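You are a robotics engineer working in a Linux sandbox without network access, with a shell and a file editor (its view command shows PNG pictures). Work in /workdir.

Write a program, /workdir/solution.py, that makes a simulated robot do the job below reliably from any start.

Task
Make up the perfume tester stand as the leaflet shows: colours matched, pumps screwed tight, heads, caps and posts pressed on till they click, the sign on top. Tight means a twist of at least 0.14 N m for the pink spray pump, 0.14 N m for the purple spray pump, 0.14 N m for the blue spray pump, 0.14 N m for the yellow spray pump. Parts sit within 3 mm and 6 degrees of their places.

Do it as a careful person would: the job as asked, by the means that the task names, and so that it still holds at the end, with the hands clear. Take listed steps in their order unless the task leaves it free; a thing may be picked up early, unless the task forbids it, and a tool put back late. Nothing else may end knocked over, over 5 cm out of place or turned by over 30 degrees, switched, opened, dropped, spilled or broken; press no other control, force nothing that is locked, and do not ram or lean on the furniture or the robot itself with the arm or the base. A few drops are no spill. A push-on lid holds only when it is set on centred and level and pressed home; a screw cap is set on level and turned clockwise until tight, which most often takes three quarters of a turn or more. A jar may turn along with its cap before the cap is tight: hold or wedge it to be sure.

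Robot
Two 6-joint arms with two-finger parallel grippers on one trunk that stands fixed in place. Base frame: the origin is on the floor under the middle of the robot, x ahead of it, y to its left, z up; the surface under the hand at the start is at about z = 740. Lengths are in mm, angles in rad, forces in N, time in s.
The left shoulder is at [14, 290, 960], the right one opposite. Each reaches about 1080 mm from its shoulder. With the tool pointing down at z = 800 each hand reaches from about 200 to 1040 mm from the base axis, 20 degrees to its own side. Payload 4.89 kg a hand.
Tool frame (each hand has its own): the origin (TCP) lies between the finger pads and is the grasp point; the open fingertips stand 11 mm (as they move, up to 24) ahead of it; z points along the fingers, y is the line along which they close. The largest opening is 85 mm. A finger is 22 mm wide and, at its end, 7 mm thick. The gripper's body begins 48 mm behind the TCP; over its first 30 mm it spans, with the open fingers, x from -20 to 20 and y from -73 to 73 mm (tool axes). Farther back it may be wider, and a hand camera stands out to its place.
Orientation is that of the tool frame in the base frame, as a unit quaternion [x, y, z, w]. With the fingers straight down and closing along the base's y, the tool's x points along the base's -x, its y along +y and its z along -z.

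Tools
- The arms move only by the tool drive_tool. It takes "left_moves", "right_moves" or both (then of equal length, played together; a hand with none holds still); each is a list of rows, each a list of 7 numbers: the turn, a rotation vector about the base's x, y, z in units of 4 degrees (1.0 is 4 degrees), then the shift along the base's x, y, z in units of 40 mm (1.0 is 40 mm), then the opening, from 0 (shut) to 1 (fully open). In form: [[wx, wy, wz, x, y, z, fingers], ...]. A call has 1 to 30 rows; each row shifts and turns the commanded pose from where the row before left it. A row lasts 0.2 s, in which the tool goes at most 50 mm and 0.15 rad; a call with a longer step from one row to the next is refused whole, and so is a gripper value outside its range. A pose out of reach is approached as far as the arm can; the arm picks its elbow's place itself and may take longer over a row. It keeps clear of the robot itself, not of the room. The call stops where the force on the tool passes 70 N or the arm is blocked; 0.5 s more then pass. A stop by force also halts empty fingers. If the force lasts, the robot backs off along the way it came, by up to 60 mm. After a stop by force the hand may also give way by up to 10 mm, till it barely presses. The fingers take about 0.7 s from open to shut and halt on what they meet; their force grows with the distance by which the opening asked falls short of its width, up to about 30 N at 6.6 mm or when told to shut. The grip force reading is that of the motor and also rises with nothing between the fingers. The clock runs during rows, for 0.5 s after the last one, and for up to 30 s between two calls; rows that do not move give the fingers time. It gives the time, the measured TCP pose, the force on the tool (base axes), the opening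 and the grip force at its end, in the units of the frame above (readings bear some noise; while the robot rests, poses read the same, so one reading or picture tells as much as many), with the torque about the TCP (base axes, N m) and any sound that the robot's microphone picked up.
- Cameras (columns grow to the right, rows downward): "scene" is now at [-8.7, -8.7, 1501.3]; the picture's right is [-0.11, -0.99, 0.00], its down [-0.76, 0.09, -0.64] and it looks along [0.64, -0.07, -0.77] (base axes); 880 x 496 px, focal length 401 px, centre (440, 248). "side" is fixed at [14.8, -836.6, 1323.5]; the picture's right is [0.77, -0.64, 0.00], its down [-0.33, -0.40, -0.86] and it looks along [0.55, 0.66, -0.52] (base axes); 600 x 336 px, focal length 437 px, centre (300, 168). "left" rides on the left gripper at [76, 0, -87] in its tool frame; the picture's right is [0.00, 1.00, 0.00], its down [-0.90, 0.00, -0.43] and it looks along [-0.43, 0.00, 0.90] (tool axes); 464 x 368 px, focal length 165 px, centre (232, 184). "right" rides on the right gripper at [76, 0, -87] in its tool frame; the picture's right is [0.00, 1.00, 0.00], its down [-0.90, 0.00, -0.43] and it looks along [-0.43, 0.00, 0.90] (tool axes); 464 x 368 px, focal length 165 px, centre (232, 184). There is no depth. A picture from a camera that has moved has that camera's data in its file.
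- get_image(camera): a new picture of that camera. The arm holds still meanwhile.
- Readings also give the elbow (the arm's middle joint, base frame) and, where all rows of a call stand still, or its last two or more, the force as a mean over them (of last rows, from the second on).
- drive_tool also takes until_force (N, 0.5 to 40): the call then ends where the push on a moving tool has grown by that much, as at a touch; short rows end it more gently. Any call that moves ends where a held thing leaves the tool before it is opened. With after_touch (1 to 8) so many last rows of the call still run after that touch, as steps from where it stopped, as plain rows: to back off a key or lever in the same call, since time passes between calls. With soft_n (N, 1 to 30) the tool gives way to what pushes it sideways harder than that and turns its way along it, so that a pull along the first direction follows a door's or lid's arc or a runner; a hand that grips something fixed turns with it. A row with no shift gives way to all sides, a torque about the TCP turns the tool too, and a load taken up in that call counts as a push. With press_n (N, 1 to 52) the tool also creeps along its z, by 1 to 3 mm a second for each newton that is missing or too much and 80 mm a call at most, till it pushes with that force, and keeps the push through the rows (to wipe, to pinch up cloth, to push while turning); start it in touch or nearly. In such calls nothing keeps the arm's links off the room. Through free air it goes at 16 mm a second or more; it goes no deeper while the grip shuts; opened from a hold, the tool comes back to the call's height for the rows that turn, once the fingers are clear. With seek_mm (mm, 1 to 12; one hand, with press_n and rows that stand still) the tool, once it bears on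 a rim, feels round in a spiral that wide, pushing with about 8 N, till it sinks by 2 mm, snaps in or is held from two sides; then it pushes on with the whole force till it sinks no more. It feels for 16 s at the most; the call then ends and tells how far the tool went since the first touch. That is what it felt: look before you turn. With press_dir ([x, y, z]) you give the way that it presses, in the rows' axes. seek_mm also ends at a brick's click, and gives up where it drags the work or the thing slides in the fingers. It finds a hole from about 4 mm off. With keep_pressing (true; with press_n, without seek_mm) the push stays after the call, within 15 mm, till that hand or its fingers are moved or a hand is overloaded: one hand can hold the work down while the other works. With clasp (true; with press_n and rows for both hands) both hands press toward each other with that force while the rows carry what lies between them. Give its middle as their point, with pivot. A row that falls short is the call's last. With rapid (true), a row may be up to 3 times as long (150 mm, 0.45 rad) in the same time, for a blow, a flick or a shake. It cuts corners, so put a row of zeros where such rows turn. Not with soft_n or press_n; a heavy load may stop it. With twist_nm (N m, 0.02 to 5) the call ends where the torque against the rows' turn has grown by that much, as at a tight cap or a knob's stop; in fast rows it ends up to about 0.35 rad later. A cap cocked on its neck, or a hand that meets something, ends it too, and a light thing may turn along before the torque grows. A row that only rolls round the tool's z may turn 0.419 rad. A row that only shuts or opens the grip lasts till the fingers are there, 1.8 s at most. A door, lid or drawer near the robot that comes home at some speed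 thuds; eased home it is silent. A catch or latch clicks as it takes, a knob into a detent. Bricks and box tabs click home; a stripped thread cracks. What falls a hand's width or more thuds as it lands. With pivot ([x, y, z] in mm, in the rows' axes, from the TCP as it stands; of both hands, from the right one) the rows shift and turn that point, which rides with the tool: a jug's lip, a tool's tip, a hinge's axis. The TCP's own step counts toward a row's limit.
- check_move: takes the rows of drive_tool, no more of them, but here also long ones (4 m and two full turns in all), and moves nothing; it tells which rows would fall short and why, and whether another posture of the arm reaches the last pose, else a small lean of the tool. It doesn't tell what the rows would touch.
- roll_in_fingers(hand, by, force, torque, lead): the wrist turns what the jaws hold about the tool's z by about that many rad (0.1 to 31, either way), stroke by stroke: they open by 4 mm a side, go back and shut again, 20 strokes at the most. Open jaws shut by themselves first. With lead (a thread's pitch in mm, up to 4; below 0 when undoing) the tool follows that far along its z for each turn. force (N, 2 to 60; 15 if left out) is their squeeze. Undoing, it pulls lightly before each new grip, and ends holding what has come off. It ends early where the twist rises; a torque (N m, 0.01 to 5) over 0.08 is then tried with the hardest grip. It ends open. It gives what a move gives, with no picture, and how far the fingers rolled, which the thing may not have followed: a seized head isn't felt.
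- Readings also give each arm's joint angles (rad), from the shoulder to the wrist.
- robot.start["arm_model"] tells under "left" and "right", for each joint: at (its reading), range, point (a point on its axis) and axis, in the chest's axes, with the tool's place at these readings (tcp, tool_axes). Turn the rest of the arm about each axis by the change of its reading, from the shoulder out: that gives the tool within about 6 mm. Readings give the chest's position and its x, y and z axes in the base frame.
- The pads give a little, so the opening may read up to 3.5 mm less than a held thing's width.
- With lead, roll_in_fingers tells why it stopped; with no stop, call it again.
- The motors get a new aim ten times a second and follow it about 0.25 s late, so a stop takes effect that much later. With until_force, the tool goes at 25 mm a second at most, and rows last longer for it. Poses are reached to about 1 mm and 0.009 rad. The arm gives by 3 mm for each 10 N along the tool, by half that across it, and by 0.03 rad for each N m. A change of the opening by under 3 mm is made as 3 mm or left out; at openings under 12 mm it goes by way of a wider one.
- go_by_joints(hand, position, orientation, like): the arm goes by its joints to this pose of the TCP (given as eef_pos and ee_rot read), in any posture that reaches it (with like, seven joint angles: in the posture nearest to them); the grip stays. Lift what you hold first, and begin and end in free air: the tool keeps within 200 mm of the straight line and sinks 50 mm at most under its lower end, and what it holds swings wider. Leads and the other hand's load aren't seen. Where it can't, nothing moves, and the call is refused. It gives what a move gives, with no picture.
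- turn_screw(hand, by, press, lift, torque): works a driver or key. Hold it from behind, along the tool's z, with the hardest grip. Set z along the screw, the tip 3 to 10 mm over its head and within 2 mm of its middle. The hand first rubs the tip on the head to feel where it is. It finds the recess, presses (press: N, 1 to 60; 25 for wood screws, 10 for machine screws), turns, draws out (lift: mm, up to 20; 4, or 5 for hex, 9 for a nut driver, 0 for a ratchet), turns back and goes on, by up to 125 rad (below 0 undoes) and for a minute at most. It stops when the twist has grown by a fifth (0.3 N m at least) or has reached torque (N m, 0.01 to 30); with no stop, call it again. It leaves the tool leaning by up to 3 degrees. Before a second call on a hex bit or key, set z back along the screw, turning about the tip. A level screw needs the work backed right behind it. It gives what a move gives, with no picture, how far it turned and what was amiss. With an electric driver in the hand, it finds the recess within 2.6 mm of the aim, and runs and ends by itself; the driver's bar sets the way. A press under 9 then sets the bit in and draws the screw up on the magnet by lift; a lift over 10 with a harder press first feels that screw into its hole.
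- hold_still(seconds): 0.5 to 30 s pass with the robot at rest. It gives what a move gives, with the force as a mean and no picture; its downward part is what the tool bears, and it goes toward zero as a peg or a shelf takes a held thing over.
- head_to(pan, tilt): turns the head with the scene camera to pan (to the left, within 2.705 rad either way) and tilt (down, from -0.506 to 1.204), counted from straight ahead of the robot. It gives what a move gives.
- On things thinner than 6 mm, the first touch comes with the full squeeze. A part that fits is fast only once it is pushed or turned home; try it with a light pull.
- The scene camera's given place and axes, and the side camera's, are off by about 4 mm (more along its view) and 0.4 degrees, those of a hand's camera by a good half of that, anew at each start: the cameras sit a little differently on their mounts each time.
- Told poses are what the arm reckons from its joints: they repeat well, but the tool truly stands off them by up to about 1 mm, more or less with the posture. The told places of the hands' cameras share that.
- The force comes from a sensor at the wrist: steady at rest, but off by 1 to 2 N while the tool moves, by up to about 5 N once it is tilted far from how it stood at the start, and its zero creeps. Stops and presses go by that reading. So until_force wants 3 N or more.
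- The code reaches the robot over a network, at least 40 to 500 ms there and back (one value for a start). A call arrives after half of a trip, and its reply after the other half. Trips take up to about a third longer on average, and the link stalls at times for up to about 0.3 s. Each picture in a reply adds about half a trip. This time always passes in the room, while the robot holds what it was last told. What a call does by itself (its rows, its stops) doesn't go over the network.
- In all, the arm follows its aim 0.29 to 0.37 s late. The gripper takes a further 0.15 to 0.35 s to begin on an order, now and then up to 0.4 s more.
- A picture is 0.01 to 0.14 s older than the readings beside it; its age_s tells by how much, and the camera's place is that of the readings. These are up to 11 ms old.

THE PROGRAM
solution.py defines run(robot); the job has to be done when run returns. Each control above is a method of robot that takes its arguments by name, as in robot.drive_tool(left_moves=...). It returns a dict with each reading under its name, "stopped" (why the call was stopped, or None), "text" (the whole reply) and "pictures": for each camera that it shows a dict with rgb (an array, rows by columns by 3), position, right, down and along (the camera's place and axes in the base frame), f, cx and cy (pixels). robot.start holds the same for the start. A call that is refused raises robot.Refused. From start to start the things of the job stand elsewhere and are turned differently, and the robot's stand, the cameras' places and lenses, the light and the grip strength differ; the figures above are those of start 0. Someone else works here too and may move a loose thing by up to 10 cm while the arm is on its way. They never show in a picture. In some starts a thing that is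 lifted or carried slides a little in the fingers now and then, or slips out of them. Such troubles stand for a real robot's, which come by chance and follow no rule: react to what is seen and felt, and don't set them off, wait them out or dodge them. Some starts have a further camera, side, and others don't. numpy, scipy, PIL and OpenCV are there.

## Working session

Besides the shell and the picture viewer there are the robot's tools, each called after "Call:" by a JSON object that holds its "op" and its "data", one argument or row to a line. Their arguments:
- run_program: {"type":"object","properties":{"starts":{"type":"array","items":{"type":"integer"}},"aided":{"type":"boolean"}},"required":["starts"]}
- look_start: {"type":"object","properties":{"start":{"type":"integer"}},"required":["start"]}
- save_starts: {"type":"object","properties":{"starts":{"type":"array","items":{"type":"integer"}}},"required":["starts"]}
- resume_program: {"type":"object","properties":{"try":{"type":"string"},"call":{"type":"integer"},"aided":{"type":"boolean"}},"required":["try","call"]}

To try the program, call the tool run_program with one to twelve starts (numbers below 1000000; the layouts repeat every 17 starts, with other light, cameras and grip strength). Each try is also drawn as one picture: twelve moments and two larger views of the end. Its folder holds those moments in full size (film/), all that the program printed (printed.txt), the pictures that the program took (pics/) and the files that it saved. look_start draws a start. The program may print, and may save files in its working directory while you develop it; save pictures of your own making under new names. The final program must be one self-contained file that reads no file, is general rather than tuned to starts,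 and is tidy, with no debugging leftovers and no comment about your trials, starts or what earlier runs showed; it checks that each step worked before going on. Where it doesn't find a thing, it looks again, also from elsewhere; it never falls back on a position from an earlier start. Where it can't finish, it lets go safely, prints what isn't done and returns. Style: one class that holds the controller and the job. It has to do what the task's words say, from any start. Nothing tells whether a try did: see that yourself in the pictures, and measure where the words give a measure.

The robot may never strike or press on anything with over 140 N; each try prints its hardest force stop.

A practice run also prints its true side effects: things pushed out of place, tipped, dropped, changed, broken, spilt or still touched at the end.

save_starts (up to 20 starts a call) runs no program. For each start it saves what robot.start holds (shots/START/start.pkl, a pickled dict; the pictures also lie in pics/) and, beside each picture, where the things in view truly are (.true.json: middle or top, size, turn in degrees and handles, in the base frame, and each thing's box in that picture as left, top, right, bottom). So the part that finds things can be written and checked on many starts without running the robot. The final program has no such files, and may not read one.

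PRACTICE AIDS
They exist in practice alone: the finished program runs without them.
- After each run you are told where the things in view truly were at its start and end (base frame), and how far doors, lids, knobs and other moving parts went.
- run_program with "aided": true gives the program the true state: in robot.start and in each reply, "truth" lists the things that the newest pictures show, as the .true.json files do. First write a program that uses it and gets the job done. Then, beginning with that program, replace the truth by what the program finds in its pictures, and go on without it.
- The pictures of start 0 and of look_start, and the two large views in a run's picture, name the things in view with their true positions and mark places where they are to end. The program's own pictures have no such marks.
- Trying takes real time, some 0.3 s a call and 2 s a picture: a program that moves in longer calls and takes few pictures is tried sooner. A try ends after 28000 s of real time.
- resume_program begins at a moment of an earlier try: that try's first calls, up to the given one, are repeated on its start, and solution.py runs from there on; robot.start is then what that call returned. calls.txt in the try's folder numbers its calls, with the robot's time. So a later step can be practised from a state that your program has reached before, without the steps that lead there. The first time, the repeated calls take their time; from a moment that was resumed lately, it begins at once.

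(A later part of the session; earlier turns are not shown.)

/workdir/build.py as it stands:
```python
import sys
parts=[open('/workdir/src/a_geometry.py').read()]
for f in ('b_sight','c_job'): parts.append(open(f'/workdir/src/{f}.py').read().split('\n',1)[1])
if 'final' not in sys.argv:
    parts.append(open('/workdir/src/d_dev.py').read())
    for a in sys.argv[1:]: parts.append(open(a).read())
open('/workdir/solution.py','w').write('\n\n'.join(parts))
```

```bash
cd /workdir && cp -r src /tmp/src_v4 && python build.py final && wc -l solution.py && sed -n 1,420p solution.py
```

```text
1391 solution.py
"""Makes up the perfume tester stand: bottles, pumps, heads, caps, posts and sign.

Things are found by matching solid models against the colours in several pictures and are then
measured by their edges from close by. Every grasp is chosen for reach and room, and every step is
checked by touch, sound and sight. Lengths are in mm; poses are 4x4 matrices in the base frame.
"""
import contextlib
import copy
import functools
import itertools
from types import SimpleNamespace as Record

import cv2
import numpy as np
from numpy.linalg import inv, norm
from scipy.spatial import ConvexHull, cKDTree
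from scipy.spatial.transform import Rotation

TABLE = 740.0
UP = np.array([0.0, 0.0, 1.0])
HANDS = {"left": 1, "right": -1}
COLOURS = ("pink", "purple", "blue", "yellow")


# ---------------------------------------------------------------- poses

def pose(place=(0, 0, 0), turn=(0, 0, 0)):
    """The pose, or stack of poses, with this place and rotation vector."""
    place, turn = np.broadcast_arrays(np.asarray(place, float), np.asarray(turn, float))
    out = np.zeros(place.shape[:-1] + (4, 4))
    out[..., :3, :3] = Rotation.from_rotvec(np.array(turn).reshape(-1, 3)).as_matrix().reshape(*place.shape, 3)
    out[..., :3, 3], out[..., 3, 3] = place, 1
    return out


def spun(angle):
    return pose(turn=np.multiply.outer(angle, UP))


def spins(count):
    return spun(np.arange(count) * 2 * np.pi / count)


def pitched(degrees):
    return pose(turn=(0, np.radians(degrees), 0))


def nudged(frame, shift=(0, 0, 0), turn=(0, 0, 0)):
    """The pose shifted, and turned about its own origin, both in base axes."""
    out = pose(turn=turn) @ frame
    out[..., :3, 3] = frame[..., :3, 3] + shift
    return out


def at_height(frame, z):
    return nudged(frame, UP * (z - frame[2, 3]))


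def drawn_back(tool, distance):
    return tool @ pose(np.multiply.outer(distance, -UP))


def step_between(start, end):
    return end[:3, 3] - start[:3, 3], Rotation.from_matrix(end[:3, :3] @ start[:3, :3].T).as_rotvec()


def placed(frame, points):
    return points @ np.swapaxes(frame[..., :3, :3], -1, -2) + frame[..., None, :3, 3]


def unit(vectors):
    return vectors / np.maximum(norm(vectors, axis=-1, keepdims=True), 1e-9)


def ramp(value, low, high):
    return np.clip((value - low) / (high - low), 0, 1)


DOWN = pitched(180)


# ---------------------------------------------------------------- solid models

def circle(count=32):
    angle = np.arange(count) * 2 * np.pi / count
    return np.c_[np.cos(angle), np.sin(angle)] * 1.003


def rectangle(half_x, half_y, corner=0):
    signs = np.array([[1, 1], [-1, 1], [-1, -1], [1, -1]], float)
    if not corner:
        return signs * (half_x, half_y)
    angle = (np.linspace(0, np.pi / 2, 5) + np.arange(4)[:, None] * np.pi / 2).ravel()
    return np.repeat(signs * (half_x - corner, half_y - corner), 5, 0) + corner * np.c_[np.cos(angle), np.sin(angle)]


def solid(outline, levels, stuff=None, frame=np.eye(4)):
    """A convex body: the outline, scaled at each (height, scale). Its edges come in short bits."""
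    rings = placed(frame, np.array([np.c_[outline * scale, np.full(len(outline), z)] for z, scale in levels]))
    after = np.roll(rings, -1, 1)
    sides = unit(np.cross(after[:-1] - rings[:-1], rings[1:] - rings[:-1]))
    lid = np.broadcast_to(frame[:3, 2], (1, len(outline), 3))
    faces = np.vstack([-lid, sides, lid])

    def rows(*parts):
        return np.vstack([part.reshape(-1, 3) for part in parts])

    start, run = rows(rings, rings[:-1]), rows(after - rings, rings[1:] - rings[:-1])
    count = np.ceil(norm(run, axis=1) / 2.5 + 0.1).astype(int)
    edge = np.repeat(np.arange(len(start)), count)
    along = (np.arange(len(edge)) - (np.cumsum(count) - count)[edge] + 0.5) / count[edge]
    bits = np.stack([start[edge] + along[:, None] * run[edge], (run / count[:, None])[edge],
                     rows(faces[:-1], np.roll(sides, 1, 1))[edge], rows(faces[1:], sides)[edge]], 1)
    normals = rows(sides, lid[:, 0], -lid[:, 0])
    offsets = (normals * rows(rings[:-1], rings[-1, 0], rings[0, 0])).sum(1)
    return Record(corners=rows(rings), edges=bits, normals=normals, offsets=offsets, stuff=stuff)


def rod(radius, bottom, top, stuff=None, at=(0, 0)):
    return solid(circle() * radius, [(bottom, 1), (top, 1)], stuff, pose((*at, 0)))


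def box(half_x, half_y, bottom, top, stuff=None, at=(0, 0)):
    return solid(rectangle(half_x, half_y), [(bottom, 1), (top, 1)], stuff, pose((*at, 0)))


def label(half_height, half_width, centre, stuff, angle):
    """A thin upright sheet that faces along x, spun about z by the angle."""
    frame = spun(angle) @ pose(centre) @ pitched(90)
    return solid(rectangle(half_height, half_width), [(0, 1), (0.2, 1)], stuff, frame)


def scatter(body, count):
    """Evenly spread points on a body, their normals and the body's area; count is a function of the area."""
    hull = ConvexHull(body.corners)
    a, b, c = body.corners[hull.simplices.T]
    areas = np.cumsum(norm(np.cross(b - a, c - a), axis=1)) / 2
    index = np.arange(int(count(areas[-1]))) + 0.5
    face = np.searchsorted(areas, index / len(index) * areas[-1])
    u, v = np.sqrt(index * 0.7548777 % 1)[:, None], (index * 0.5698403 % 1)[:, None]
    return (1 - u) * a[face] + u * ((1 - v) * b[face] + v * c[face]), hull.equations[face, :3], areas[-1]


def within(points, bodies, grow=0.0):
    return np.any([(points @ body.normals.T < body.offsets + grow).all(1) for body in bodies], 0)


def bottom_of(shape, frames):
    return placed(frames, shape.corners)[..., 2].min(-1)


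def model(*bodies):
    """A thing's shape: its bodies and edges, a skin of points, and fewer points that carry its colours."""
    skin = [scatter(body, lambda area: min(area / 10, 25 * area ** 0.45))[0] for body in bodies]
    samples = []
    for body in bodies:
        points, normals, area = scatter(body, lambda area: 10 + 0.8 * area ** 0.5)
        shown = ~within(points + 0.1 * normals, bodies) & bool(body.stuff)
        samples += [(point, normal * 8 * area ** 0.6 / len(points), body.stuff)
                    for point, normal in zip(points[shown], normals[shown])]
    edges, corners = np.vstack([body.edges for body in bodies]), np.vstack([body.corners for body in bodies])
    return Record(bodies=bodies, edges=edges, skin=np.vstack(skin + [edges[::2, 0]]),
                  corners=corners, middle=(corners.min(0) + corners.max(0))[None] / 2,
                  points=np.array([s[0] for s in samples]), facing=np.array([s[1] for s in samples]),
                  stuffs=np.array([s[2] for s in samples]))


POCKETS = [(x, -24) for x in (-105, -35, 35, 105)]
TAGS = [(x, -55.5) for x, _ in POCKETS]
POST_HOLES = [(-120, 48), (120, 48)]
BLOCK_HOLES = [(-30, 0), (30, 0)]
RACK_HOLES = [(x, 0) for x in (-84, -28, 28, 84)]


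def shape_of(kind, colour):
    if kind == "leaflet":
        return model(solid(rectangle(2, 211), [(0, 1), (315, 1)], "print", pitched(32)),
                     box(15, 250, -1.1, -1, "table", (-17, 0)),
                     *[box(60, 20, -1.1, -1, "table", (60, y)) for y in (-233, 233)])
    if kind == "stand":
        return model(box(145, 66, 0, 30, "wood"), *[box(18.75, 18.75, 29.9, 30.15, None, at) for at in POCKETS],
                     *[box(22.2, 6.7, 30, 30.4, "tag", at) for at in TAGS],
                     *[rod(5.2, 29.9, 30.15, None, at) for at in POST_HOLES])
    if kind == "rack":
        return model(box(110, 20, 0, 64, "pale"))
    if kind == "block":
        return model(box(55, 18, 0, 25, "pale"))
    if kind == "sign":
        return model(box(135, 9, 0, 50, "wood"), *[rod(4.5, 49.9, 50.15, None, (x, 0)) for x, _ in POST_HOLES],
                     *[label(21, 105, (9, 0, 25), "purple", angle) for angle in (np.pi / 2, -np.pi / 2)])
    if kind == "post":
        return model(rod(4.6, -19.5, 0, "yellow"), rod(6.7, 0, 115.2, "yellow"), rod(3.7, 115.2, 138.6, "yellow"))
    if kind == "bottle":
        levels = [(0, 0.83), (0.9, 0.95), (3, 1), (69, 1), (71.1, 0.95), (72, 0.83)]
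        return model(solid(rectangle(18, 18, 4.3), levels, "white"), rod(8.4, 72, 85, "white"), rod(6.1, 84.9, 85.15),
                     *[label(19.7, 13.7, (18, 0, 46), colour, k * np.pi / 2) for k in range(4)])
    if kind == "pump":
        return model(solid(circle(), [(-55.7, 0.7), (-54, 2.15), (0, 2.15)], "white"), rod(14.55, 0, 18.6, colour),
                     rod(10.6, 18.6, 24.5), rod(3, 24.5, 33.6))
    radius, height, bore = {"head": (7.65, 16.1, 3.3), "cap": (13.5, 32, 11.2)}[kind]
    return model(solid(circle(), [(0, radius), (height - 0.7, radius), (height, radius - 0.7)], colour),
                 rod(bore, -0.15, 0.1))


def fingertip(opening):
    """How far the fingertips stand ahead of the TCP."""
    return min(24, np.sqrt(57.15 ** 2 - (opening / 2 - 4.9) ** 2) - 32)


@functools.cache
def gripper(opening):
    """The hand's shape in the tool frame, with a skin that is finest near the fingertips."""
    half, tip = opening / 2, fingertip(opening)
    bodies = [box(31, 40, -100, -62), rod(40, -200, -90), box(14, 22, -124, -82, None, (-42, 0)),
              box(36, 24, -126, -83, None, (66, 0))]
    knee = -60 - half * 0.5
    links = [(11, [(half, tip - 38), (half + 7, tip - 38), (half + 7, tip), (half, tip)]),
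             (8, [(half + 7, tip - 42), (half + 19, tip - 42), (half + 13, tip - 8), (half + 7, tip - 4)]),
             (14, [(half + 7, tip - 40), (half + 32, tip - 43), (half + 34, tip - 52),
                   (70, knee), (70, knee - 12), (30, -92)]),
             (20, [(half + 1, tip - 40), (half + 14, tip - 40), (half + 15, tip - 50), (22, -84), (6, -84), (6, -74)])]
    for side, (width, outline) in itertools.product((0, np.pi), links):
        bodies.append(solid(np.array(outline)[ConvexHull(outline).vertices], [(-width, 1), (width, 1)], None,
                            pose(turn=side * UP) @ pose(turn=np.full(3, 2 * np.pi / 27 ** 0.5))))
    shape = model(*bodies)
    cell = np.where(shape.skin[:, 2:] > -20, 4, 11)
    shape.skin = shape.skin[np.unique(np.c_[shape.skin // cell, cell], axis=0, return_index=True)[1]]
    return shape


GRIPS = {  # the stretch of the axis that the pads may take, the width there, the tool's best lean from it, a cost
    "bottle": [(45, 69, 36, 0, 0)], "pump": [(4, 18.6, 29.4, -45, 0), (-36, -14, 4.3, -90, 8)],
    "head": [(3, 16, 15.8, 0, 0)], "cap": [(11, 32, 27.4, 0, 0)],
    "post": [(117, 138, 7.9, 0, 0), (76, 115, 14, 0, 3)], "sign": [(24, 50, 18, 0, 0)]}


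@functools.cache
def holds_for(kind):
    """Ways to hold a kind of part, the best first. The pads are to take much of it, and well off their edges."""
    holds, skin, aside = {}, shape_of(kind, None).skin, -28 * (kind == "sign")
    for (low, high, width, best, extra), lean, bite in itertools.product(
            GRIPS[kind], range(-135, 136, 15), range(12, -4, -3)):
        line, tip = np.linspace((aside, 0, low), (aside, 0, high), 31), fingertip(width)
        tools = pose(line) @ pitched(180 + lean) @ pose(UP * (bite - tip))
        x, _, z = placed(inv(tools), line).T
        cover = np.clip(np.minimum(11 - abs(x), tip - z), 0, 8).mean(0) * (high - low)
        corners = placed(tools, np.array([[-11, 0, tip], [11, 0, tip]]))[..., 2]
        cover *= ((abs(lean) > 90) | (corners.min(1) >= low)) & (bite > 3 or low > 0)
        tool = tools[cover.argmax()]
        if cover.max() > 12 and not within(placed(inv(tool), skin), gripper(width + 8).bodies, 2.5).any():
            cost = extra + abs(lean - best) / 15 + 3 * (15 < lean < 75) + 200 / cover.max()
            holds.setdefault((width, lean, bite * bool(lean)), Record(tool=tool, width=width, cost=cost, seats=low > 0))
    if kind == "pump":  # by the two ends of the collar, clear of the tube and the stem
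        for side in (1, -1):
            tool = pose((5 + fingertip(24.5), 0, 12.25)) @ pitched(-90) @ spun(side * np.pi / 2)
            holds[side] = Record(tool=tool, width=24.5, cost=14, seats=False)
    return sorted(holds.values(), key=lambda hold: hold.cost)


# ---------------------------------------------------------------- arm

def arm_chain(arm, angles):
    """Tool poses for rows of joint angles, and a point and the direction of each joint's axis."""
    frame, points, axes = arm.chest, [], []
    for point, axis, angle in zip(arm.points, arm.axes, (angles - arm.zero).T):
        frame = frame @ pose(point, np.outer(angle, axis))
        points.append(frame[:, :3, 3])
        axes.append(frame[:, :3, :3] @ axis)
        frame = frame @ pose(-point)
    return frame @ arm.tool, np.stack(points, 1), np.stack(axes, 1)


def arm_angles(arm, tools):
    """Joint angles for tool poses, in the posture of the start, and whether they keep off the limits."""
    angles = np.tile(arm.zero, (len(tools), 1))
    for _ in range(40):
        now, points, axes = arm_chain(arm, angles)
        error = np.c_[(tools - now)[:, :3, 3] / 300, (tools - now)[:, :3, 2]]
        slope = np.dstack([np.cross(axes, now[:, None, :3, 3] - points) / 300, np.cross(axes, now[:, None, :3, 2])])
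        step = np.linalg.solve(slope @ slope.transpose(0, 2, 1) + 1e-3 * np.eye(6), slope @ error[..., None])[..., 0]
        angles = np.clip(angles + step / np.maximum(abs(step).max(1, keepdims=True) / 0.4, 1), *arm.limits.T)
        if abs(step).max() < 1e-5:
            break
    roll = np.arctan2((np.cross(now[:, :3, 0], tools[:, :3, 0]) * axes[:, 5]).sum(1),
                      (now[:, :3, 0] * tools[:, :3, 0]).sum(1))
    angles[:, 5] = (angles[:, 5] + roll + np.pi) % (2 * np.pi) - np.pi
    spare = np.minimum(angles - arm.limits[:, 0], arm.limits[:, 1] - angles)
    return angles, (norm(error, axis=1) < 3e-3) & (spare > (0.1, 0.1, 0.3, 0.1, 0.1, 0.1)).all(1)


# ---------------------------------------------------------------- pictures

HUES = {  # ranges of hue and of saturation, with the table taken as grey
    "pink": [(327, 361, 0.24, 1.1)], "purple": [(247, 293, 0.22, 1.1)], "blue": [(196, 230, 0.24, 1.1)],
    "yellow": [(41, 55, 0.3, 1.1), (31, 50, 0.6, 1.1)], "wood": [(15, 31, 0.22, 1.1)], "pale": [(30, 42, 0.25, 0.66)]}
EVIDENCE, SIZE = 60, 0.015
SHOWS = {"tag": COLOURS, "print": (*HUES, "white", "table")}


def view_of(picture):
    rgb, axes = picture["rgb"], np.transpose([picture[axis] for axis in ("right", "down", "along")])
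    told = pose(picture["position"], Rotation.from_matrix(axes).as_rotvec())
    return Record(rgb=rgb, size=np.array(rgb.shape[1::-1]), told=told, frame=told, focal=picture["f"],
                  centre=np.array([picture["cx"], picture["cy"]]) - 0.5,
                  hand_depth=np.full(rgb.shape[:2], np.inf, "f4"))


def pixel_of(view, points):
    """Where points, given in the camera's frame, lie in the picture."""
    return points[..., :2] / np.maximum(points[..., 2:], 1) * view.focal + view.centre


def lookup(view, points):
    """The nearest pixels of points in the camera's frame, and whether they are in the picture."""
    pixels = np.rint(pixel_of(view, points)).astype(int)
    kept = np.clip(pixels, 3, view.size - 4)
    return (kept[..., 1], kept[..., 0]), (kept == pixels).all(-1) & (points[..., 2] > 20)


def rays_of(view, columns, rows):
    columns, rows = np.broadcast_arrays(columns - view.centre[0], rows - view.centre[1])
    return np.stack([columns / view.focal, rows / view.focal, np.ones(rows.shape)], -1)


def on_level(view, rays, z):
    rays = rays @ view.frame[:3, :3].T
    return view.frame[:3, 3] + rays * ((z - view.frame[2, 3]) / np.minimum(rays[..., 2], -1e-3))[..., None]


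def depth_of(rays, body, frame, grow=0.0):
    """The depth at which rays from the camera enter a body posed in the camera's frame; inf on a miss."""
    normals = body.normals @ frame[:3, :3].T
    slope = np.tensordot(normals, rays, (1, -1))
    reach = (body.offsets + grow + normals @ frame[:3, 3]).reshape((-1,) + (1,) * (slope.ndim - 1))
    depth = reach / np.where(abs(slope) < 1e-9, 1e-9, slope)
    enter, leave = np.where(slope < 0, depth, 0).max(0), np.where(slope < 0, np.inf, depth).min(0)
    return np.where((0 < enter) & (enter < leave), enter, np.inf)


def wipe(view):
    view.depth = view.hand_depth.copy()
    view.spent = {stuff: np.zeros(view.depth.shape, bool) for stuff in SHOWS["print"]}


def draw(view, shape, frame):
    """Enters a known thing in a view: it hides what lies behind it, and its colours are accounted for."""
    frame = inv(view.frame) @ frame
    for body in shape.bodies:
        corners = placed(frame, body.corners)
        pixels = pixel_of(view, corners)
        low, high = np.clip([pixels.min(0) - 3, pixels.max(0) + 5], 0, view.size).astype(int)
        if corners[:, 2].max() < 1 or (low == high).any():
            continue
        window = np.s_[low[1]:high[1], low[0]:high[0]]
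        depth = depth_of(rays_of(view, np.arange(low[0], high[0]), np.arange(low[1], high[1])[:, None]), body, frame)
        view.depth[window] = np.minimum(view.depth[window], depth)
        covered = cv2.dilate(np.isfinite(depth).astype(np.uint8), np.ones((5, 5))) > 0
        for stuff in SHOWS.get(body.stuff, [body.stuff] if body.stuff else []):
            view.spent[stuff][window] |= covered


def table_colour(view):
    """The colour of the bare table in front of the robot, or None if too little of it is in view."""
    rows, columns = np.mgrid[:view.size[1]:3, :view.size[0]:3]
    rgb, spot = view.rgb[::3, ::3].astype(float), on_level(view, rays_of(view, columns, rows), TABLE)
    value = rgb.max(2)
    bare = (np.isinf(view.depth[::3, ::3]) & (abs(spot[..., :2] - (750, 0)) < (290, 620)).all(2)
            & (rgb.min(2) > 0.72 * value))
    if bare.sum() < 300:
        return None
    return np.median(rgb[bare & (abs(np.log((value + 1) / np.percentile(value[bare] + 1, 30))) < 0.3)], 0)


def sort_colours(view, grey):
    """For each stuff, a map of how well the pixels fit it, from -100 to 100."""
    rgb = cv2.GaussianBlur(view.rgb.astype("f4"), (0, 0), 0.6) / grey.astype("f4")
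    hue, saturation, value = cv2.split(cv2.cvtColor(rgb, cv2.COLOR_RGB2HSV))
    maps = {stuff: ramp(value, 0.25, 0.45) * np.max([
        ramp(abs((hue - (low + high) / 2 + 180) % 360 - 180) - (high - low) / 2, 2, -2)
        * ramp(saturation - least, -0.08, 0.08) * ramp(saturation - most, 0.05, -0.05)
        for low, high, least, most in ranges], 0) for stuff, ranges in HUES.items()}
    around = cv2.medianBlur(np.uint8(np.clip(value, 0.9, 1.3) * 100), 25) / 100
    maps["white"] = cv2.dilate(ramp(value / around, 1.1, 1.4) * ramp(saturation, 0.32, 0.2), np.ones((3, 3)))
    maps["tag"] = np.max([maps[colour] for colour in COLOURS], 0)
    maps["table"] = ramp(value, 1.7, 1.4) * ramp(saturation, 0.26, 0.16)
    paper = ramp(value, 1.45, 1.8) * ramp(saturation, 0.26, 0.16)
    ink = ramp(cv2.morphologyEx(value, cv2.MORPH_BLACKHAT, np.ones((7, 7))) / (value + 0.1), 0.15, 0.3)
    paper = cv2.morphologyEx(paper, cv2.MORPH_CLOSE, np.ones((15, 15)))
    maps["print"] = paper * ramp(cv2.blur(ink * paper, (61, 61)), 0.005, 0.02)
    view.maps = {stuff: np.int8(200 * chance - 100) for stuff, chance in maps.items()}


def unspent(view, stuff):
    return np.where(np.any([view.spent[one] for one in SHOWS.get(stuff, [stuff])], 0), 0, view.maps[stuff])


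def matcher(views, shape, drawn=False):
    """A function that tells for poses how well the views' colours fit the shape (-1 to 1), and the share seen."""
    stuffs, index = np.unique(shape.stuffs, return_inverse=True)
    maps = [np.array([view.maps[stuff] if drawn else unspent(view, stuff) for stuff in stuffs]) for view in views]
    glimpse = 0.02 * norm(shape.facing, axis=1).sum()

    def match(frames):
        agree, seen, whole = np.zeros((3, len(frames)))
        for view, fits in zip(views, maps):
            local = inv(view.frame) @ frames
            near = np.flatnonzero(local[:, 2, 3] > norm(local[:, :2, 3], axis=1) / 2 - 100)
            points = placed(local[near], shape.points)
            facing = shape.facing @ local[near, :3, :3].transpose(0, 2, 1)
            area = np.maximum(-np.einsum("nij,nij->ni", points, facing), 0)
            area *= view.focal ** 2 / np.maximum(np.einsum("nij,nij->ni", points, points), 90 ** 2) ** 1.5
            pixels, inside = lookup(view, points)
            whole[near] += area.sum(1)
            area *= inside & (points[..., 2] < view.depth[pixels] + 3)
            agree[near] += (area * fits[(index, *pixels)]).sum(1) / 100
            seen[near] += area.sum(1)
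        return agree / (seen + 0.08 * whole + glimpse), seen / (whole + glimpse)

    return match
```

```bash
cd /workdir && sed -n 420,880p solution.py
```

```text
def guesses_for(views, shape, rests, chance, count=6000):
    """Poses in which a shape rests in one of the given ways with a point of it on a pixel of that point's colour."""
    guesses, count = [np.empty((0, 4, 4))], count // len(views)
    for view, stuff in itertools.product(views, sorted(set(shape.stuffs) - {"white"})):
        fitting = cv2.erode(np.uint8(unspent(view, stuff) > 30), np.ones((2, 2)))
        rows, columns = np.nonzero(fitting & np.isinf(view.hand_depth))
        if len(rows):
            pick = chance.integers(len(rows), size=count)
            frames = spun(chance.uniform(0, 2 * np.pi, count)) @ rests[chance.integers(len(rests), size=count)]
            point = placed(frames, chance.choice(shape.points[shape.stuffs == stuff], count)[:, None])[:, 0]
            seen_at = on_level(view, rays_of(view, columns[pick], rows[pick]), point[:, 2])
            guesses.append(nudged(frames, seen_at - point))
    return chance.permutation(np.vstack(guesses))


def climb(match, shape, frames, chance, stride):
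    """Shakes the best of some poses on their level, ever more gently; gives the best pose and its match."""
    radius = norm(shape.corners[:, :2], axis=1).max() + np.ptp(shape.corners[:, 2]) / 4
    score = match(frames)[0]
    while True:
        order = np.argsort(-score)[:400]
        rivals = np.tril(norm(frames[order, None, :3, 3] - frames[order, :3, 3], axis=2) < 30, -1).sum(1)
        order = order[rivals < (5 if stride > 2 else 24)][:24]
        frames, score = frames[order], score[order]
        if stride < 0.7:
            return frames[0], score[0]
        shake = chance.normal(0, stride, (240, 3))
        more = nudged(frames[np.arange(240) % len(frames)], shake * (1, 1, 0), shake * UP * 1.5 / radius)
        frames, score, stride = np.vstack([frames, more]), np.r_[score, match(more)[0]], stride * 0.65


def edges_in(view, shape, frame):
    """The bits of a shape's edges that show with the shape so posed in the camera's frame.

    A flat face that is seen nearly edge-on can't be told from its shadow, so its far edges are left out.
    """
    edges = shape.edges
    towards = unit(inv(frame)[:3, 3] - edges[:, 0])
    first, second = (towards * edges[:, 2]).sum(1), (towards * edges[:, 3]).sum(1)
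    sharp = (edges[:, 2] * edges[:, 3]).sum(1) < 0.5
    edges = edges[np.where(sharp, np.maximum(first, second) > 0.15, first * second < 0)]
    points = placed(frame, edges[:, 0])
    pixels, shown = lookup(view, points)
    shown &= points[:, 2] < cv2.erode(view.depth, np.ones((3, 3)))[pixels] + 4
    for body in shape.bodies:
        shown &= depth_of(points, body, frame, -0.15) > 1
    return edges[shown]


def trace_edges(view, shape, frame, reach):
    """Looks across each shown bit of edge for the picture's own edge, up to about reach pixels off."""
    edges = edges_in(view, shape, frame)
    if not len(edges):
        return None
    pixels = pixel_of(view, placed(frame, edges[:, 0]))
    run = pixel_of(view, placed(frame, edges[:, 0] + edges[:, 1])) - pixels
    across, steps = unit(run)[:, ::-1] * (1, -1), np.arange(-reach - 1.5, reach + 1.6, 0.5)
    grid = (pixels[:, None, None] + steps[:, None, None] * across[:, None, None]
            + np.array([[-1], [0], [1]]) * unit(run)[:, None, None]).reshape(len(edges), -1, 2).astype("f4")
    profile = cv2.remap(view.rgb.astype("f4"), grid, None, cv2.INTER_CUBIC, borderMode=cv2.BORDER_REPLICATE)
    profile = profile.reshape(len(edges), -1, 3, 3).mean(2) @ [[0.33, 0.8, 0.4], [0.33, -0.8, 0.4], [0.33, 0, -0.8]]
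    rise = norm(profile[:, 4:] - profile[:, :-4], axis=2)
    before, middle, after, steps = rise[:, :-2], rise[:, 1:-1], rise[:, 2:], steps[3:-3]
    merit = np.sqrt(middle) * (middle >= before) * (middle > after) * np.exp(-0.5 * (steps / reach) ** 2)
    best = np.arange(len(edges)), merit.argmax(1)
    offset = steps[best[1]] + 0.25 * (before - after)[best] / np.minimum((before - 2 * middle + after)[best], -1e-6)
    length, found = np.minimum(norm(run, axis=1), 3) / 3, merit[best] > 0
    return Record(points=edges[:, 0], pixels=pixels + across * (offset * found)[:, None], across=across, length=length,
                  weight=length * found * ramp(middle[best], 5, 20))


def fit_edges(scenes, spread, reaches=(4, 3, 2, 1.5, 1.5)):
    """Finds the numbers, expected within spread of zero, for which the models' edges lie on the pictures'.

    scenes(numbers) lists (view, shape, pose in the camera's frame). Also gives the share of edge confirmed.
    As the errors along an outline go together, each outline counts as a few measurements only.
    """
    stiffness, numbers = np.diag((0.5 / np.maximum(spread, 1e-4)) ** 2), np.zeros(len(spread))
    for reach in reaches:
        traces = [trace_edges(*scene, reach) for scene in scenes(numbers)]
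        if not any(traces):
            return numbers, 0.0

        def misses(trial):
            return np.concatenate([((pixel_of(view, placed(frame, trace.points)) - trace.pixels) * trace.across).sum(1)
                                   for (view, _, frame), trace in zip(scenes(trial), traces) if trace])

        weight, length = np.hstack([(trace.weight, trace.length) for trace in traces if trace])
        worth = weight * min(EVIDENCE * sum(map(bool, traces)) / length.sum(), 1)
        start = miss = misses(numbers)
        slope = np.transpose([(misses(numbers + step) - start) / 1e-5 for step in 1e-5 * np.eye(len(spread))])
        for _ in range(5):
            pull = slope.T * worth / (1 + (4 * miss / reach) ** 2) ** 1.5
            step = -np.linalg.solve(pull @ slope + stiffness, pull @ start + stiffness @ numbers)
            miss = start + slope @ step
        numbers = numbers + step
    return numbers, weight[abs(miss) < 0.7].sum() / (length.sum() + 1)


def fit_body(views, things, spread, pivot):
    """The change of pose that fits things, as one body, to the views' edges, and the share of edge confirmed.

    The spread tells how far they may shift along and turn about the pivot's axes. Their apparent size is a poor
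    measure of their distance, so it is left free.
    """
    def change(numbers):
        return pivot @ pose(numbers[:3], numbers[3:6]) @ inv(pivot)

    def scenes(numbers):
        moved = change(numbers)
        cameras = [nudged(view.frame, (view.frame - pivot)[:3, 3] * numbers[6]) for view in views]
        return [(view, thing.shape, inv(camera) @ moved @ thing.frame)
                for view, camera in zip(views, cameras) for thing in things]

    numbers, support = fit_edges(scenes, (*spread, SIZE))
    return change(numbers), support


# ---------------------------------------------------------------- the job

SEATING = {  # in the leaflet's order: heights over the seat at the last look, on the rim, surely inside and at rest;
    # the spacing of tries on the rim; the force to feel with and the most that a click may take
    "bottle": Record(gap=48, rim=22, inside=11, rest=0, spacing=2, feel=10, push=0),
    "pump": Record(gap=80, rim=13, inside=11.8, rest=10.5, spacing=1.2, feel=4, push=0),
    "head": Record(gap=45, rim=10, inside=7.8, rest=5.5, spacing=1.2, feel=4, push=30),
    "cap": Record(gap=45, rim=6, inside=3.8, rest=1.5, spacing=1.2, feel=4, push=32),
    "post": Record(gap=42, rim=19.5, inside=15, rest=2, spacing=1.2, feel=5, push=45),
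    "sign": Record(gap=45, rim=24, inside=12, rest=0, spacing=1.2, feel=6, push=0)}
RESTS = {"bottle": (0, 90), "pump": (90, 86.5), "head": (0, 90, 180), "cap": (0, 90, 180), "post": (90,)}
SYMMETRY = {"bottle": 4, "sign": 2}
LARGE = ("stand", "rack", "block", "sign")
FLAT = (2.5, 2.5, 0, 0, 0, 0.05)
TAPS = np.array(sorted(((x + y % 2 / 2, y * 0.866, 0) for x in range(-4, 5) for y in range(-2, 3)),
                       key=lambda shift: np.hypot(0.8 * shift[0], shift[1]))[:21])
TWIST = 0.2  # N m, well over what counts as tight
APPROACH = 45
CLEAR = 0.43  # the share of a thing's edges that has to be seen where its model has them
TRIES = 12


class Job:
    def __init__(self, robot):
        self.robot, self.reading = robot, robot.start
        self.chance = np.random.default_rng(0)
        self.hands = [self.new_hand(name) for name in HANDS]
        self.greys, self.daring, self.clicked = {}, 0, False
        kinds = [(kind, None) for kind in ("leaflet", *LARGE, "post", "post")]
        kinds += itertools.product(("bottle", "pump", "cap", "head"), COLOURS)
        self.things = [Record(name=f"{colour or 'the'} {kind}", kind=kind, colour=colour, shape=shape_of(kind, colour),
                              frame=None, known=False, upset=False, mounted=False, pressed=False, fast=False,
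                              done=False, tries=0) for kind, colour in kinds]
        self.stand, self.pockets = self.thing("stand"), {}

    def new_hand(self, name):
        start, joints = self.robot.start, self.robot.start["arm_model"][name]
        real = norm(joints["axis"], axis=1) > 0.5
        points, axes, zero, limits = (np.array(joints[key])[real] for key in ("point", "axis", "at", "range"))
        chest, tool = pose(start["chest position"]), pose(joints["tcp"])
        chest[:3, :3], tool[:3, :3] = np.transpose(start["chest axes"]), np.transpose(joints["tool_axes"])
        arm = Record(chest=chest, tool=tool, points=points, axes=unit(axes), zero=zero, limits=limits)
        hand = Record(name=name, side=HANDS[name], arm=arm, sag=0.0, twist=np.eye(4), opening=85, parked=False,
                      held=None, load=None, origin=None, grip=0, goes=0, middles=[0.0])
        hand.aim = self.tool(hand)
        hand.camera = inv(hand.aim) @ view_of(start["pictures"][name]).told
        return hand

    def all_of(self, kind):
        return [thing for thing in self.things if thing.kind == kind]

    def thing(self, kind, colour=None):
        return next(thing for thing in self.all_of(kind) if thing.colour == colour)

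    def around(self, without=()):
        """The things whose places are known, less some."""
        return [thing for thing in self.things if thing.known and all(thing is not other for other in without)]

    def neighbours(self, part, reach):
        """The loose parts that come within reach of a part, the nearest first."""
        tree = cKDTree(placed(part.frame, part.shape.skin))
        gaps = [(tree.query(placed(thing.frame, thing.shape.skin))[0].min(), thing)
                for thing in self.around([part]) if thing.kind in SEATING and not thing.mounted]
        return [thing for gap, thing in sorted(gaps, key=lambda one: one[0]) if gap < reach]

    def column(self, part):
        """A part, and those of its colour that are on the stand."""
        return [part] + [one for one in self.things if one.mounted and part.colour and one.colour == part.colour]

    def holder(self, part):
        return next((hand for hand in self.hands if hand.held is part), None)

    def seat_of(self, part):
        """The pose in which a part is to end."""
        if part.kind == "post":
            return self.stand.frame @ pose((*POST_HOLES[part is self.all_of("post")[0]], 30))
        if part.kind == "sign":
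            return self.stand.frame @ pose((0, POST_HOLES[0][1], 145.3))
        height = {"bottle": 8, "pump": 80, "head": 108, "cap": 98.7}[part.kind]
        return self.stand.frame @ pose((*self.pockets[part.colour], height))

    def put(self, thing, frame):
        """Notes a thing's pose. What is mounted moves with the stand."""
        if thing is self.stand:
            for part in self.things:
                if part.mounted:
                    part.frame = frame @ inv(thing.frame) @ part.frame
        thing.frame, thing.known = frame, True

    def lose(self, part):
        part.known = part.mounted = part.pressed = part.fast = part.done = False
        part.upset = True

    # ------------------------------------------------------------ moving

    def tool(self, hand):
        turn = Rotation.from_quat(self.reading[hand.name + "_ee_rot"]).as_rotvec()
        return pose(self.reading[hand.name + "_eef_pos"] + UP * hand.sag, turn)

    def width(self, hand):
        return self.reading[hand.name + "_gripper_width"]

    def drive(self, hand, *targets, pace=45, rest=0, **options):
        """Moves through poses in straight lines. Tells whether a touch, if one was asked for, ended the move.

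        Rows count from the commanded pose, which can't be read. So hand.aim keeps its account, and is drawn
        toward the readings after moves that are long enough for the arm to have followed them closely.
        """
        rows, step = [], np.zeros(3)
        for target in targets:
            step, turn = step_between(hand.aim, target)
            count = int(np.ceil(max(norm(step) / pace, norm(turn) / 0.14, 1e-3)))
            rows += [np.r_[np.degrees(turn) / 4 / count, step / 40 / count, hand.opening / 85].tolist()] * count
            hand.aim = target
        rows += [[0.0] * 6 + [hand.opening / 85]] * rest
        for first in range(0, len(rows), 30):
            self.reading = self.robot.drive_tool(**{hand.name + "_moves": rows[first:first + 30]}, **options)
            self.clicked |= "snap" in self.reading["text"] or "click" in self.reading["text"]
            if "out of reach" in self.reading["text"]:
                raise RuntimeError("the arm doesn't get there")
            if stopped := self.reading["stopped"]:
                break
        shift, turn = step_between(hand.aim, self.tool(hand))
        if stopped and "as was asked" not in stopped:
            raise RuntimeError(stopped)
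        if stopped:
            hand.aim = nudged(hand.aim, unit(step) * (shift @ unit(step)))
        elif norm(step) > 3.5:
            hand.aim = nudged(hand.aim, shift / 2, turn / 2)
        return bool(stopped)

    def set_fingers(self, hand, opening):
        hand.opening = min(opening, 85)
        self.drive(hand, rest=2)

    def cloud(self, without=()):
        skins = [placed(thing.frame, thing.shape.skin) for thing in self.around(without)]
        return cKDTree(np.vstack([np.zeros((1, 3))] + skins), balanced_tree=False)

    def room(self, tools, skin, without=()):
        """For each tool pose, the least gap from points that ride with it to the things around, up to 30 mm.

        Some slack is taken off for the points far behind the TCP, which stray more.
        """
        gaps = self.cloud(without).query(placed(tools, skin), distance_upper_bound=38)[0]
        return np.minimum((gaps + 0.04 * np.minimum(skin[:, 2], 0)).min(1), 30)

    def skin_of(self, hand):
        """Points on a hand and on what it holds, in the tool frame."""
        skins = [gripper(round(opening)).skin for opening in (self.width(hand), hand.opening)]
        return np.vstack([skins[0], placed(hand.load, hand.held.shape.skin[::4]) if hand.held else skins[1]])

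    def strain(self, hand, tools, without=()):
        """For each pose, how awkward it is for the arm: infinite out of reach or if the wrist would hit something."""
        angles, reached = arm_angles(hand.arm, tools)
        joints = arm_chain(hand.arm, angles)[1]
        wrist = np.stack([drawn_back(tools, 242)[:, :3, 3], joints[:, 4], joints[:, 3],
                          0.75 * joints[:, 3] + 0.25 * joints[:, 2]], 1)
        gaps = np.minimum(self.cloud(without).query(wrist, distance_upper_bound=100)[0], wrist[..., 2] - TABLE).min(1)
        ahead, own_side = np.hstack([wrist, tools[:, None, :3, 3]]).T[:2] * [[[1]], [[hand.side]]]
        free = ((np.hypot(ahead, own_side) > 195) & (np.hypot(ahead - 60, own_side + 420) > 400)
                & (-380 < own_side) & (own_side < 800))
        cost = (3 * ramp(gaps, 100, 72) + 2 * ramp(abs(angles[:, 5]), 1.8, 3) + 2 * ramp(angles[:, 2], 0.9, 0.3)
                + 4 * ramp(abs(angles[:, 4] - np.pi / 2), 0.8, 1.5) + 2 * ramp(own_side[-1], 0, -400))
        return np.where(reached & (gaps > 72) & free.all(0), cost, np.inf)

    def travel(self, hand, target):
        """Goes to a pose with the other hand out of the way."""
        for other in self.hands:
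            if other is not hand and not other.parked:
                self.park(other)
        self.cross(hand, target)

    def cross(self, hand, target):
        """Goes up, across over all things, and down to a pose, turning the way that the joints do.

        Where the arm would be stretched straight, the way is drawn in toward the robot.
        """
        hand.parked, ends = False, np.array([hand.aim, target])
        angles = arm_angles(hand.arm, ends)[0]
        turns = arm_chain(hand.arm, np.linspace(*angles, 21))[0]
        sweep = 20 * max(norm(step_between(*pair)[1]) for pair in zip(turns, turns[1:]))
        count = 2 + int(max(norm(step_between(*ends)[0]) / 44, sweep / 0.135))
        path, line = arm_chain(hand.arm, np.linspace(*angles, count))[0], np.linspace(*ends[:, :3, 3], count)
        floor = TABLE + (100 if all(post.known or self.holder(post) for post in self.all_of("post")) else 200)
        skin = self.skin_of(hand)
        for height in np.arange(floor, 1200, 20):
            path[:, :3, 3] = np.maximum(line, (-np.inf, -np.inf, height))
            for _ in range(8):
                if not (stretched := arm_angles(hand.arm, path)[0][:, 2] < 0.2).any():
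                    break
                path[stretched, 0, 3] -= 10
            if placed(path, skin)[..., 2].min() > floor and self.room(path, skin).min() > 25:
                break
        self.drive(hand, *path, target, rest=1)
        if norm(step_between(self.tool(hand), target)[0]) > 2:
            hand.aim = self.tool(hand)
            self.drive(hand, target, rest=1)

    def park(self, hand):
        self.cross(hand, nudged(DOWN, (330, 600 * hand.side, 1080), UP * 0.5 * hand.side))
        hand.parked = True

    # ------------------------------------------------------------ seeing

    def look(self, hand=None):
        """A picture from a hand's camera or, without a hand, from the head's."""
        name = hand.name if hand else "scene"
        view = view_of(self.robot.get_image(camera=name)["pictures"][name])
        view.hand = hand
        wipe(view)
        if hand:
            self.align(view)
            view.tool = nudged(view.told @ inv(hand.camera), UP * hand.sag)
            draw(view, gripper(round(self.width(hand))), view.tool)
            view.hand_depth = view.depth
            if hand.held:
                hand.held.frame = view.tool @ hand.load
        grey, greys = table_colour(view), self.greys.setdefault(name, [])
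        if grey is not None:
            greys.append(grey)
        sort_colours(view, np.median(greys, 0) if greys else np.full(3, 90.0))
        return view

    def align(self, view):
        if view.hand:
            view.frame = nudged(view.told @ view.hand.twist, UP * view.hand.sag)

    def compose(self, views, without=()):
        """Enters all known and held things in the views, less some."""
        held = [hand.held for hand in self.hands if hand.held and all(hand.held is not other for other in without)]
        for view in views:
            wipe(view)
            for thing in self.around(without) + held:
                draw(view, thing.shape, thing.frame)

    def rests(self, thing, upset):
        """The ways in which a thing may rest on the table. Unless it was upset, only the first is expected."""
        frames = np.array([pitched(angle) for angle in RESTS.get(thing.kind, [0])[:None if upset else 1]])
        return nudged(frames, np.outer(TABLE - bottom_of(thing.shape, frames), UP))

    def upheld(self, thing, frames):
        """The poses, those over the stand raised on to its top."""
        if not (thing.upset and self.stand.known):
            return frames
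        middles = placed(inv(self.stand.frame) @ frames, thing.shape.middle)[:, 0]
        levels = TABLE + 30 * (abs(middles[:, :2]) < (145, 66)).all(1)
        return nudged(frames, np.outer(levels - bottom_of(thing.shape, frames), UP))

    def berths(self, thing):
        """The poses that a thing would have in the holes of its holder."""
        kind, holes, top = {"pump": ("rack", RACK_HOLES, 64), "post": ("block", BLOCK_HOLES, 25.5)}.get(
            thing.kind, (None, None, None))
        if kind and self.thing(kind).known:
            return self.thing(kind).frame @ pose([(*hole, top) for hole in holes])
        return []

    def search(self, thing, views, reach=np.inf):
        """The pose of a thing that fits the views' colours best, within reach of its last place, and its match."""
        rests = self.rests(thing, thing.upset)
        if thing.upset:
            rests = np.vstack([rests, nudged(rests, UP * 30)])
        frames = guesses_for(views, thing.shape, rests, self.chance)
        allowed = (abs(frames[:, :2, 3] - (700, 0)) < (420, 750)).all(1)
        allowed &= abs(self.upheld(thing, frames) - frames)[:, 2, 3] < 1
        if thing.kind == "leaflet":
            allowed &= frames[:, 0, 0] > 0.9
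        if thing.frame is not None:
            allowed &= norm(frames[:, :2, 3] - thing.frame[:2, 3], axis=1) < reach
        match, stride = matcher(views, thing.shape), np.ptp(thing.shape.corners, axis=0).max() / 12 + 2
        found = [(None, -1)]
        if allowed.any():
            found.append(climb(match, thing.shape, frames[allowed][:1500], self.chance, stride))
        if len(berths := self.berths(thing)):
            frame, score = climb(match, thing.shape, berths, self.chance, 2)
            found.append((frame, score + 0.1))
        return max(found, key=lambda one: one[1])

    def spot(self, things, views, reach=np.inf):
        """Finds things that look alike. Each order is tried, as the first one found takes its pixels from the rest."""
        trials = []
        for order in itertools.permutations(things):
            trial, copies = [], [copy.copy(view) for view in views]
            for view in copies:
                view.depth, view.spent = view.depth.copy(), copy.deepcopy(view.spent)
            for thing in order:
                frame, score = self.search(thing, copies, reach)
                if score > 0.12:
                    trial.append((thing, frame, score))
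                    for view in copies:
                        draw(view, thing.shape, frame)
            trials.append(trial)
        for thing, frame, _ in max(trials, key=lambda trial: sum(score for *_, score in trial)):
            self.put(thing, frame)
            if thing.kind in LARGE:
                self.measure(thing, [view for view in views if view.hand], (4, 4, 0, 0, 0, 0.05))
            for view in views:
                draw(view, thing.shape, thing.frame)

    def spot_missing(self, views, reach=np.inf):
        """Searches the views for the things whose places aren't known, but for those that may have fallen over."""
        self.compose(views)
        for thing in self.things[1:]:
            if not (thing.known or thing.upset or self.holder(thing)):
                twins = [self.thing("cap", thing.colour)] if thing.kind == "pump" else []
                self.spot([thing] + [twin for twin in twins if not (twin.known or twin.upset or self.holder(twin))],
                          [view for view in views if view.hand or thing.kind in LARGE], reach)

    def measure(self, thing, views, spread):
        """Corrects a thing's pose by its edges in views composed without it. Gives the share of edge confirmed."""
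        change, support = fit_body(views, [thing], spread, pose(thing.frame[:3, 3]))
        if support > 0.35:
            self.put(thing, change @ thing.frame)
        return support

    def best_fit(self, part, views, starts, pivot=None):
        """Fits a part by its edges in views composed without it. Each start is a pose, its spread and a bonus.

        Gives the best pose, with the share of edge confirmed and the match of the colours there.
        """
        match, fits = matcher(views, part.shape), []
        for frame, spread, bonus in starts:
            change, support = fit_body(views, [Record(shape=part.shape, frame=frame)], spread,
                                       pose(placed(frame, part.shape.middle)[0]) if pivot is None else pivot)
            colour = match((change @ frame)[None])[0][0]
            merit = bonus + support + 0.3 * colour
            fits.append(Record(frame=change @ frame, support=support, colour=colour, merit=merit))
        return max(fits, key=lambda fit: fit.merit)

    def refresh(self, view):
        """Notes which loose things have left their places, as far as the view shows, and looks for them nearby."""
        self.compose([view])
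        for thing in self.around([self.thing("leaflet")]):
            (score,), (share,) = matcher([view], thing.shape, drawn=True)(thing.frame[None])
            if share > 0.45 and score < -0.6 and not thing.mounted:
                thing.known = False
        self.spot_missing([view], 130)

    def sweep(self, hand, stations):
        """Pictures from the stations or from a little above them, as far as the hand gets there."""
        views, hand.opening = [], 0 if hand.held else 85
```

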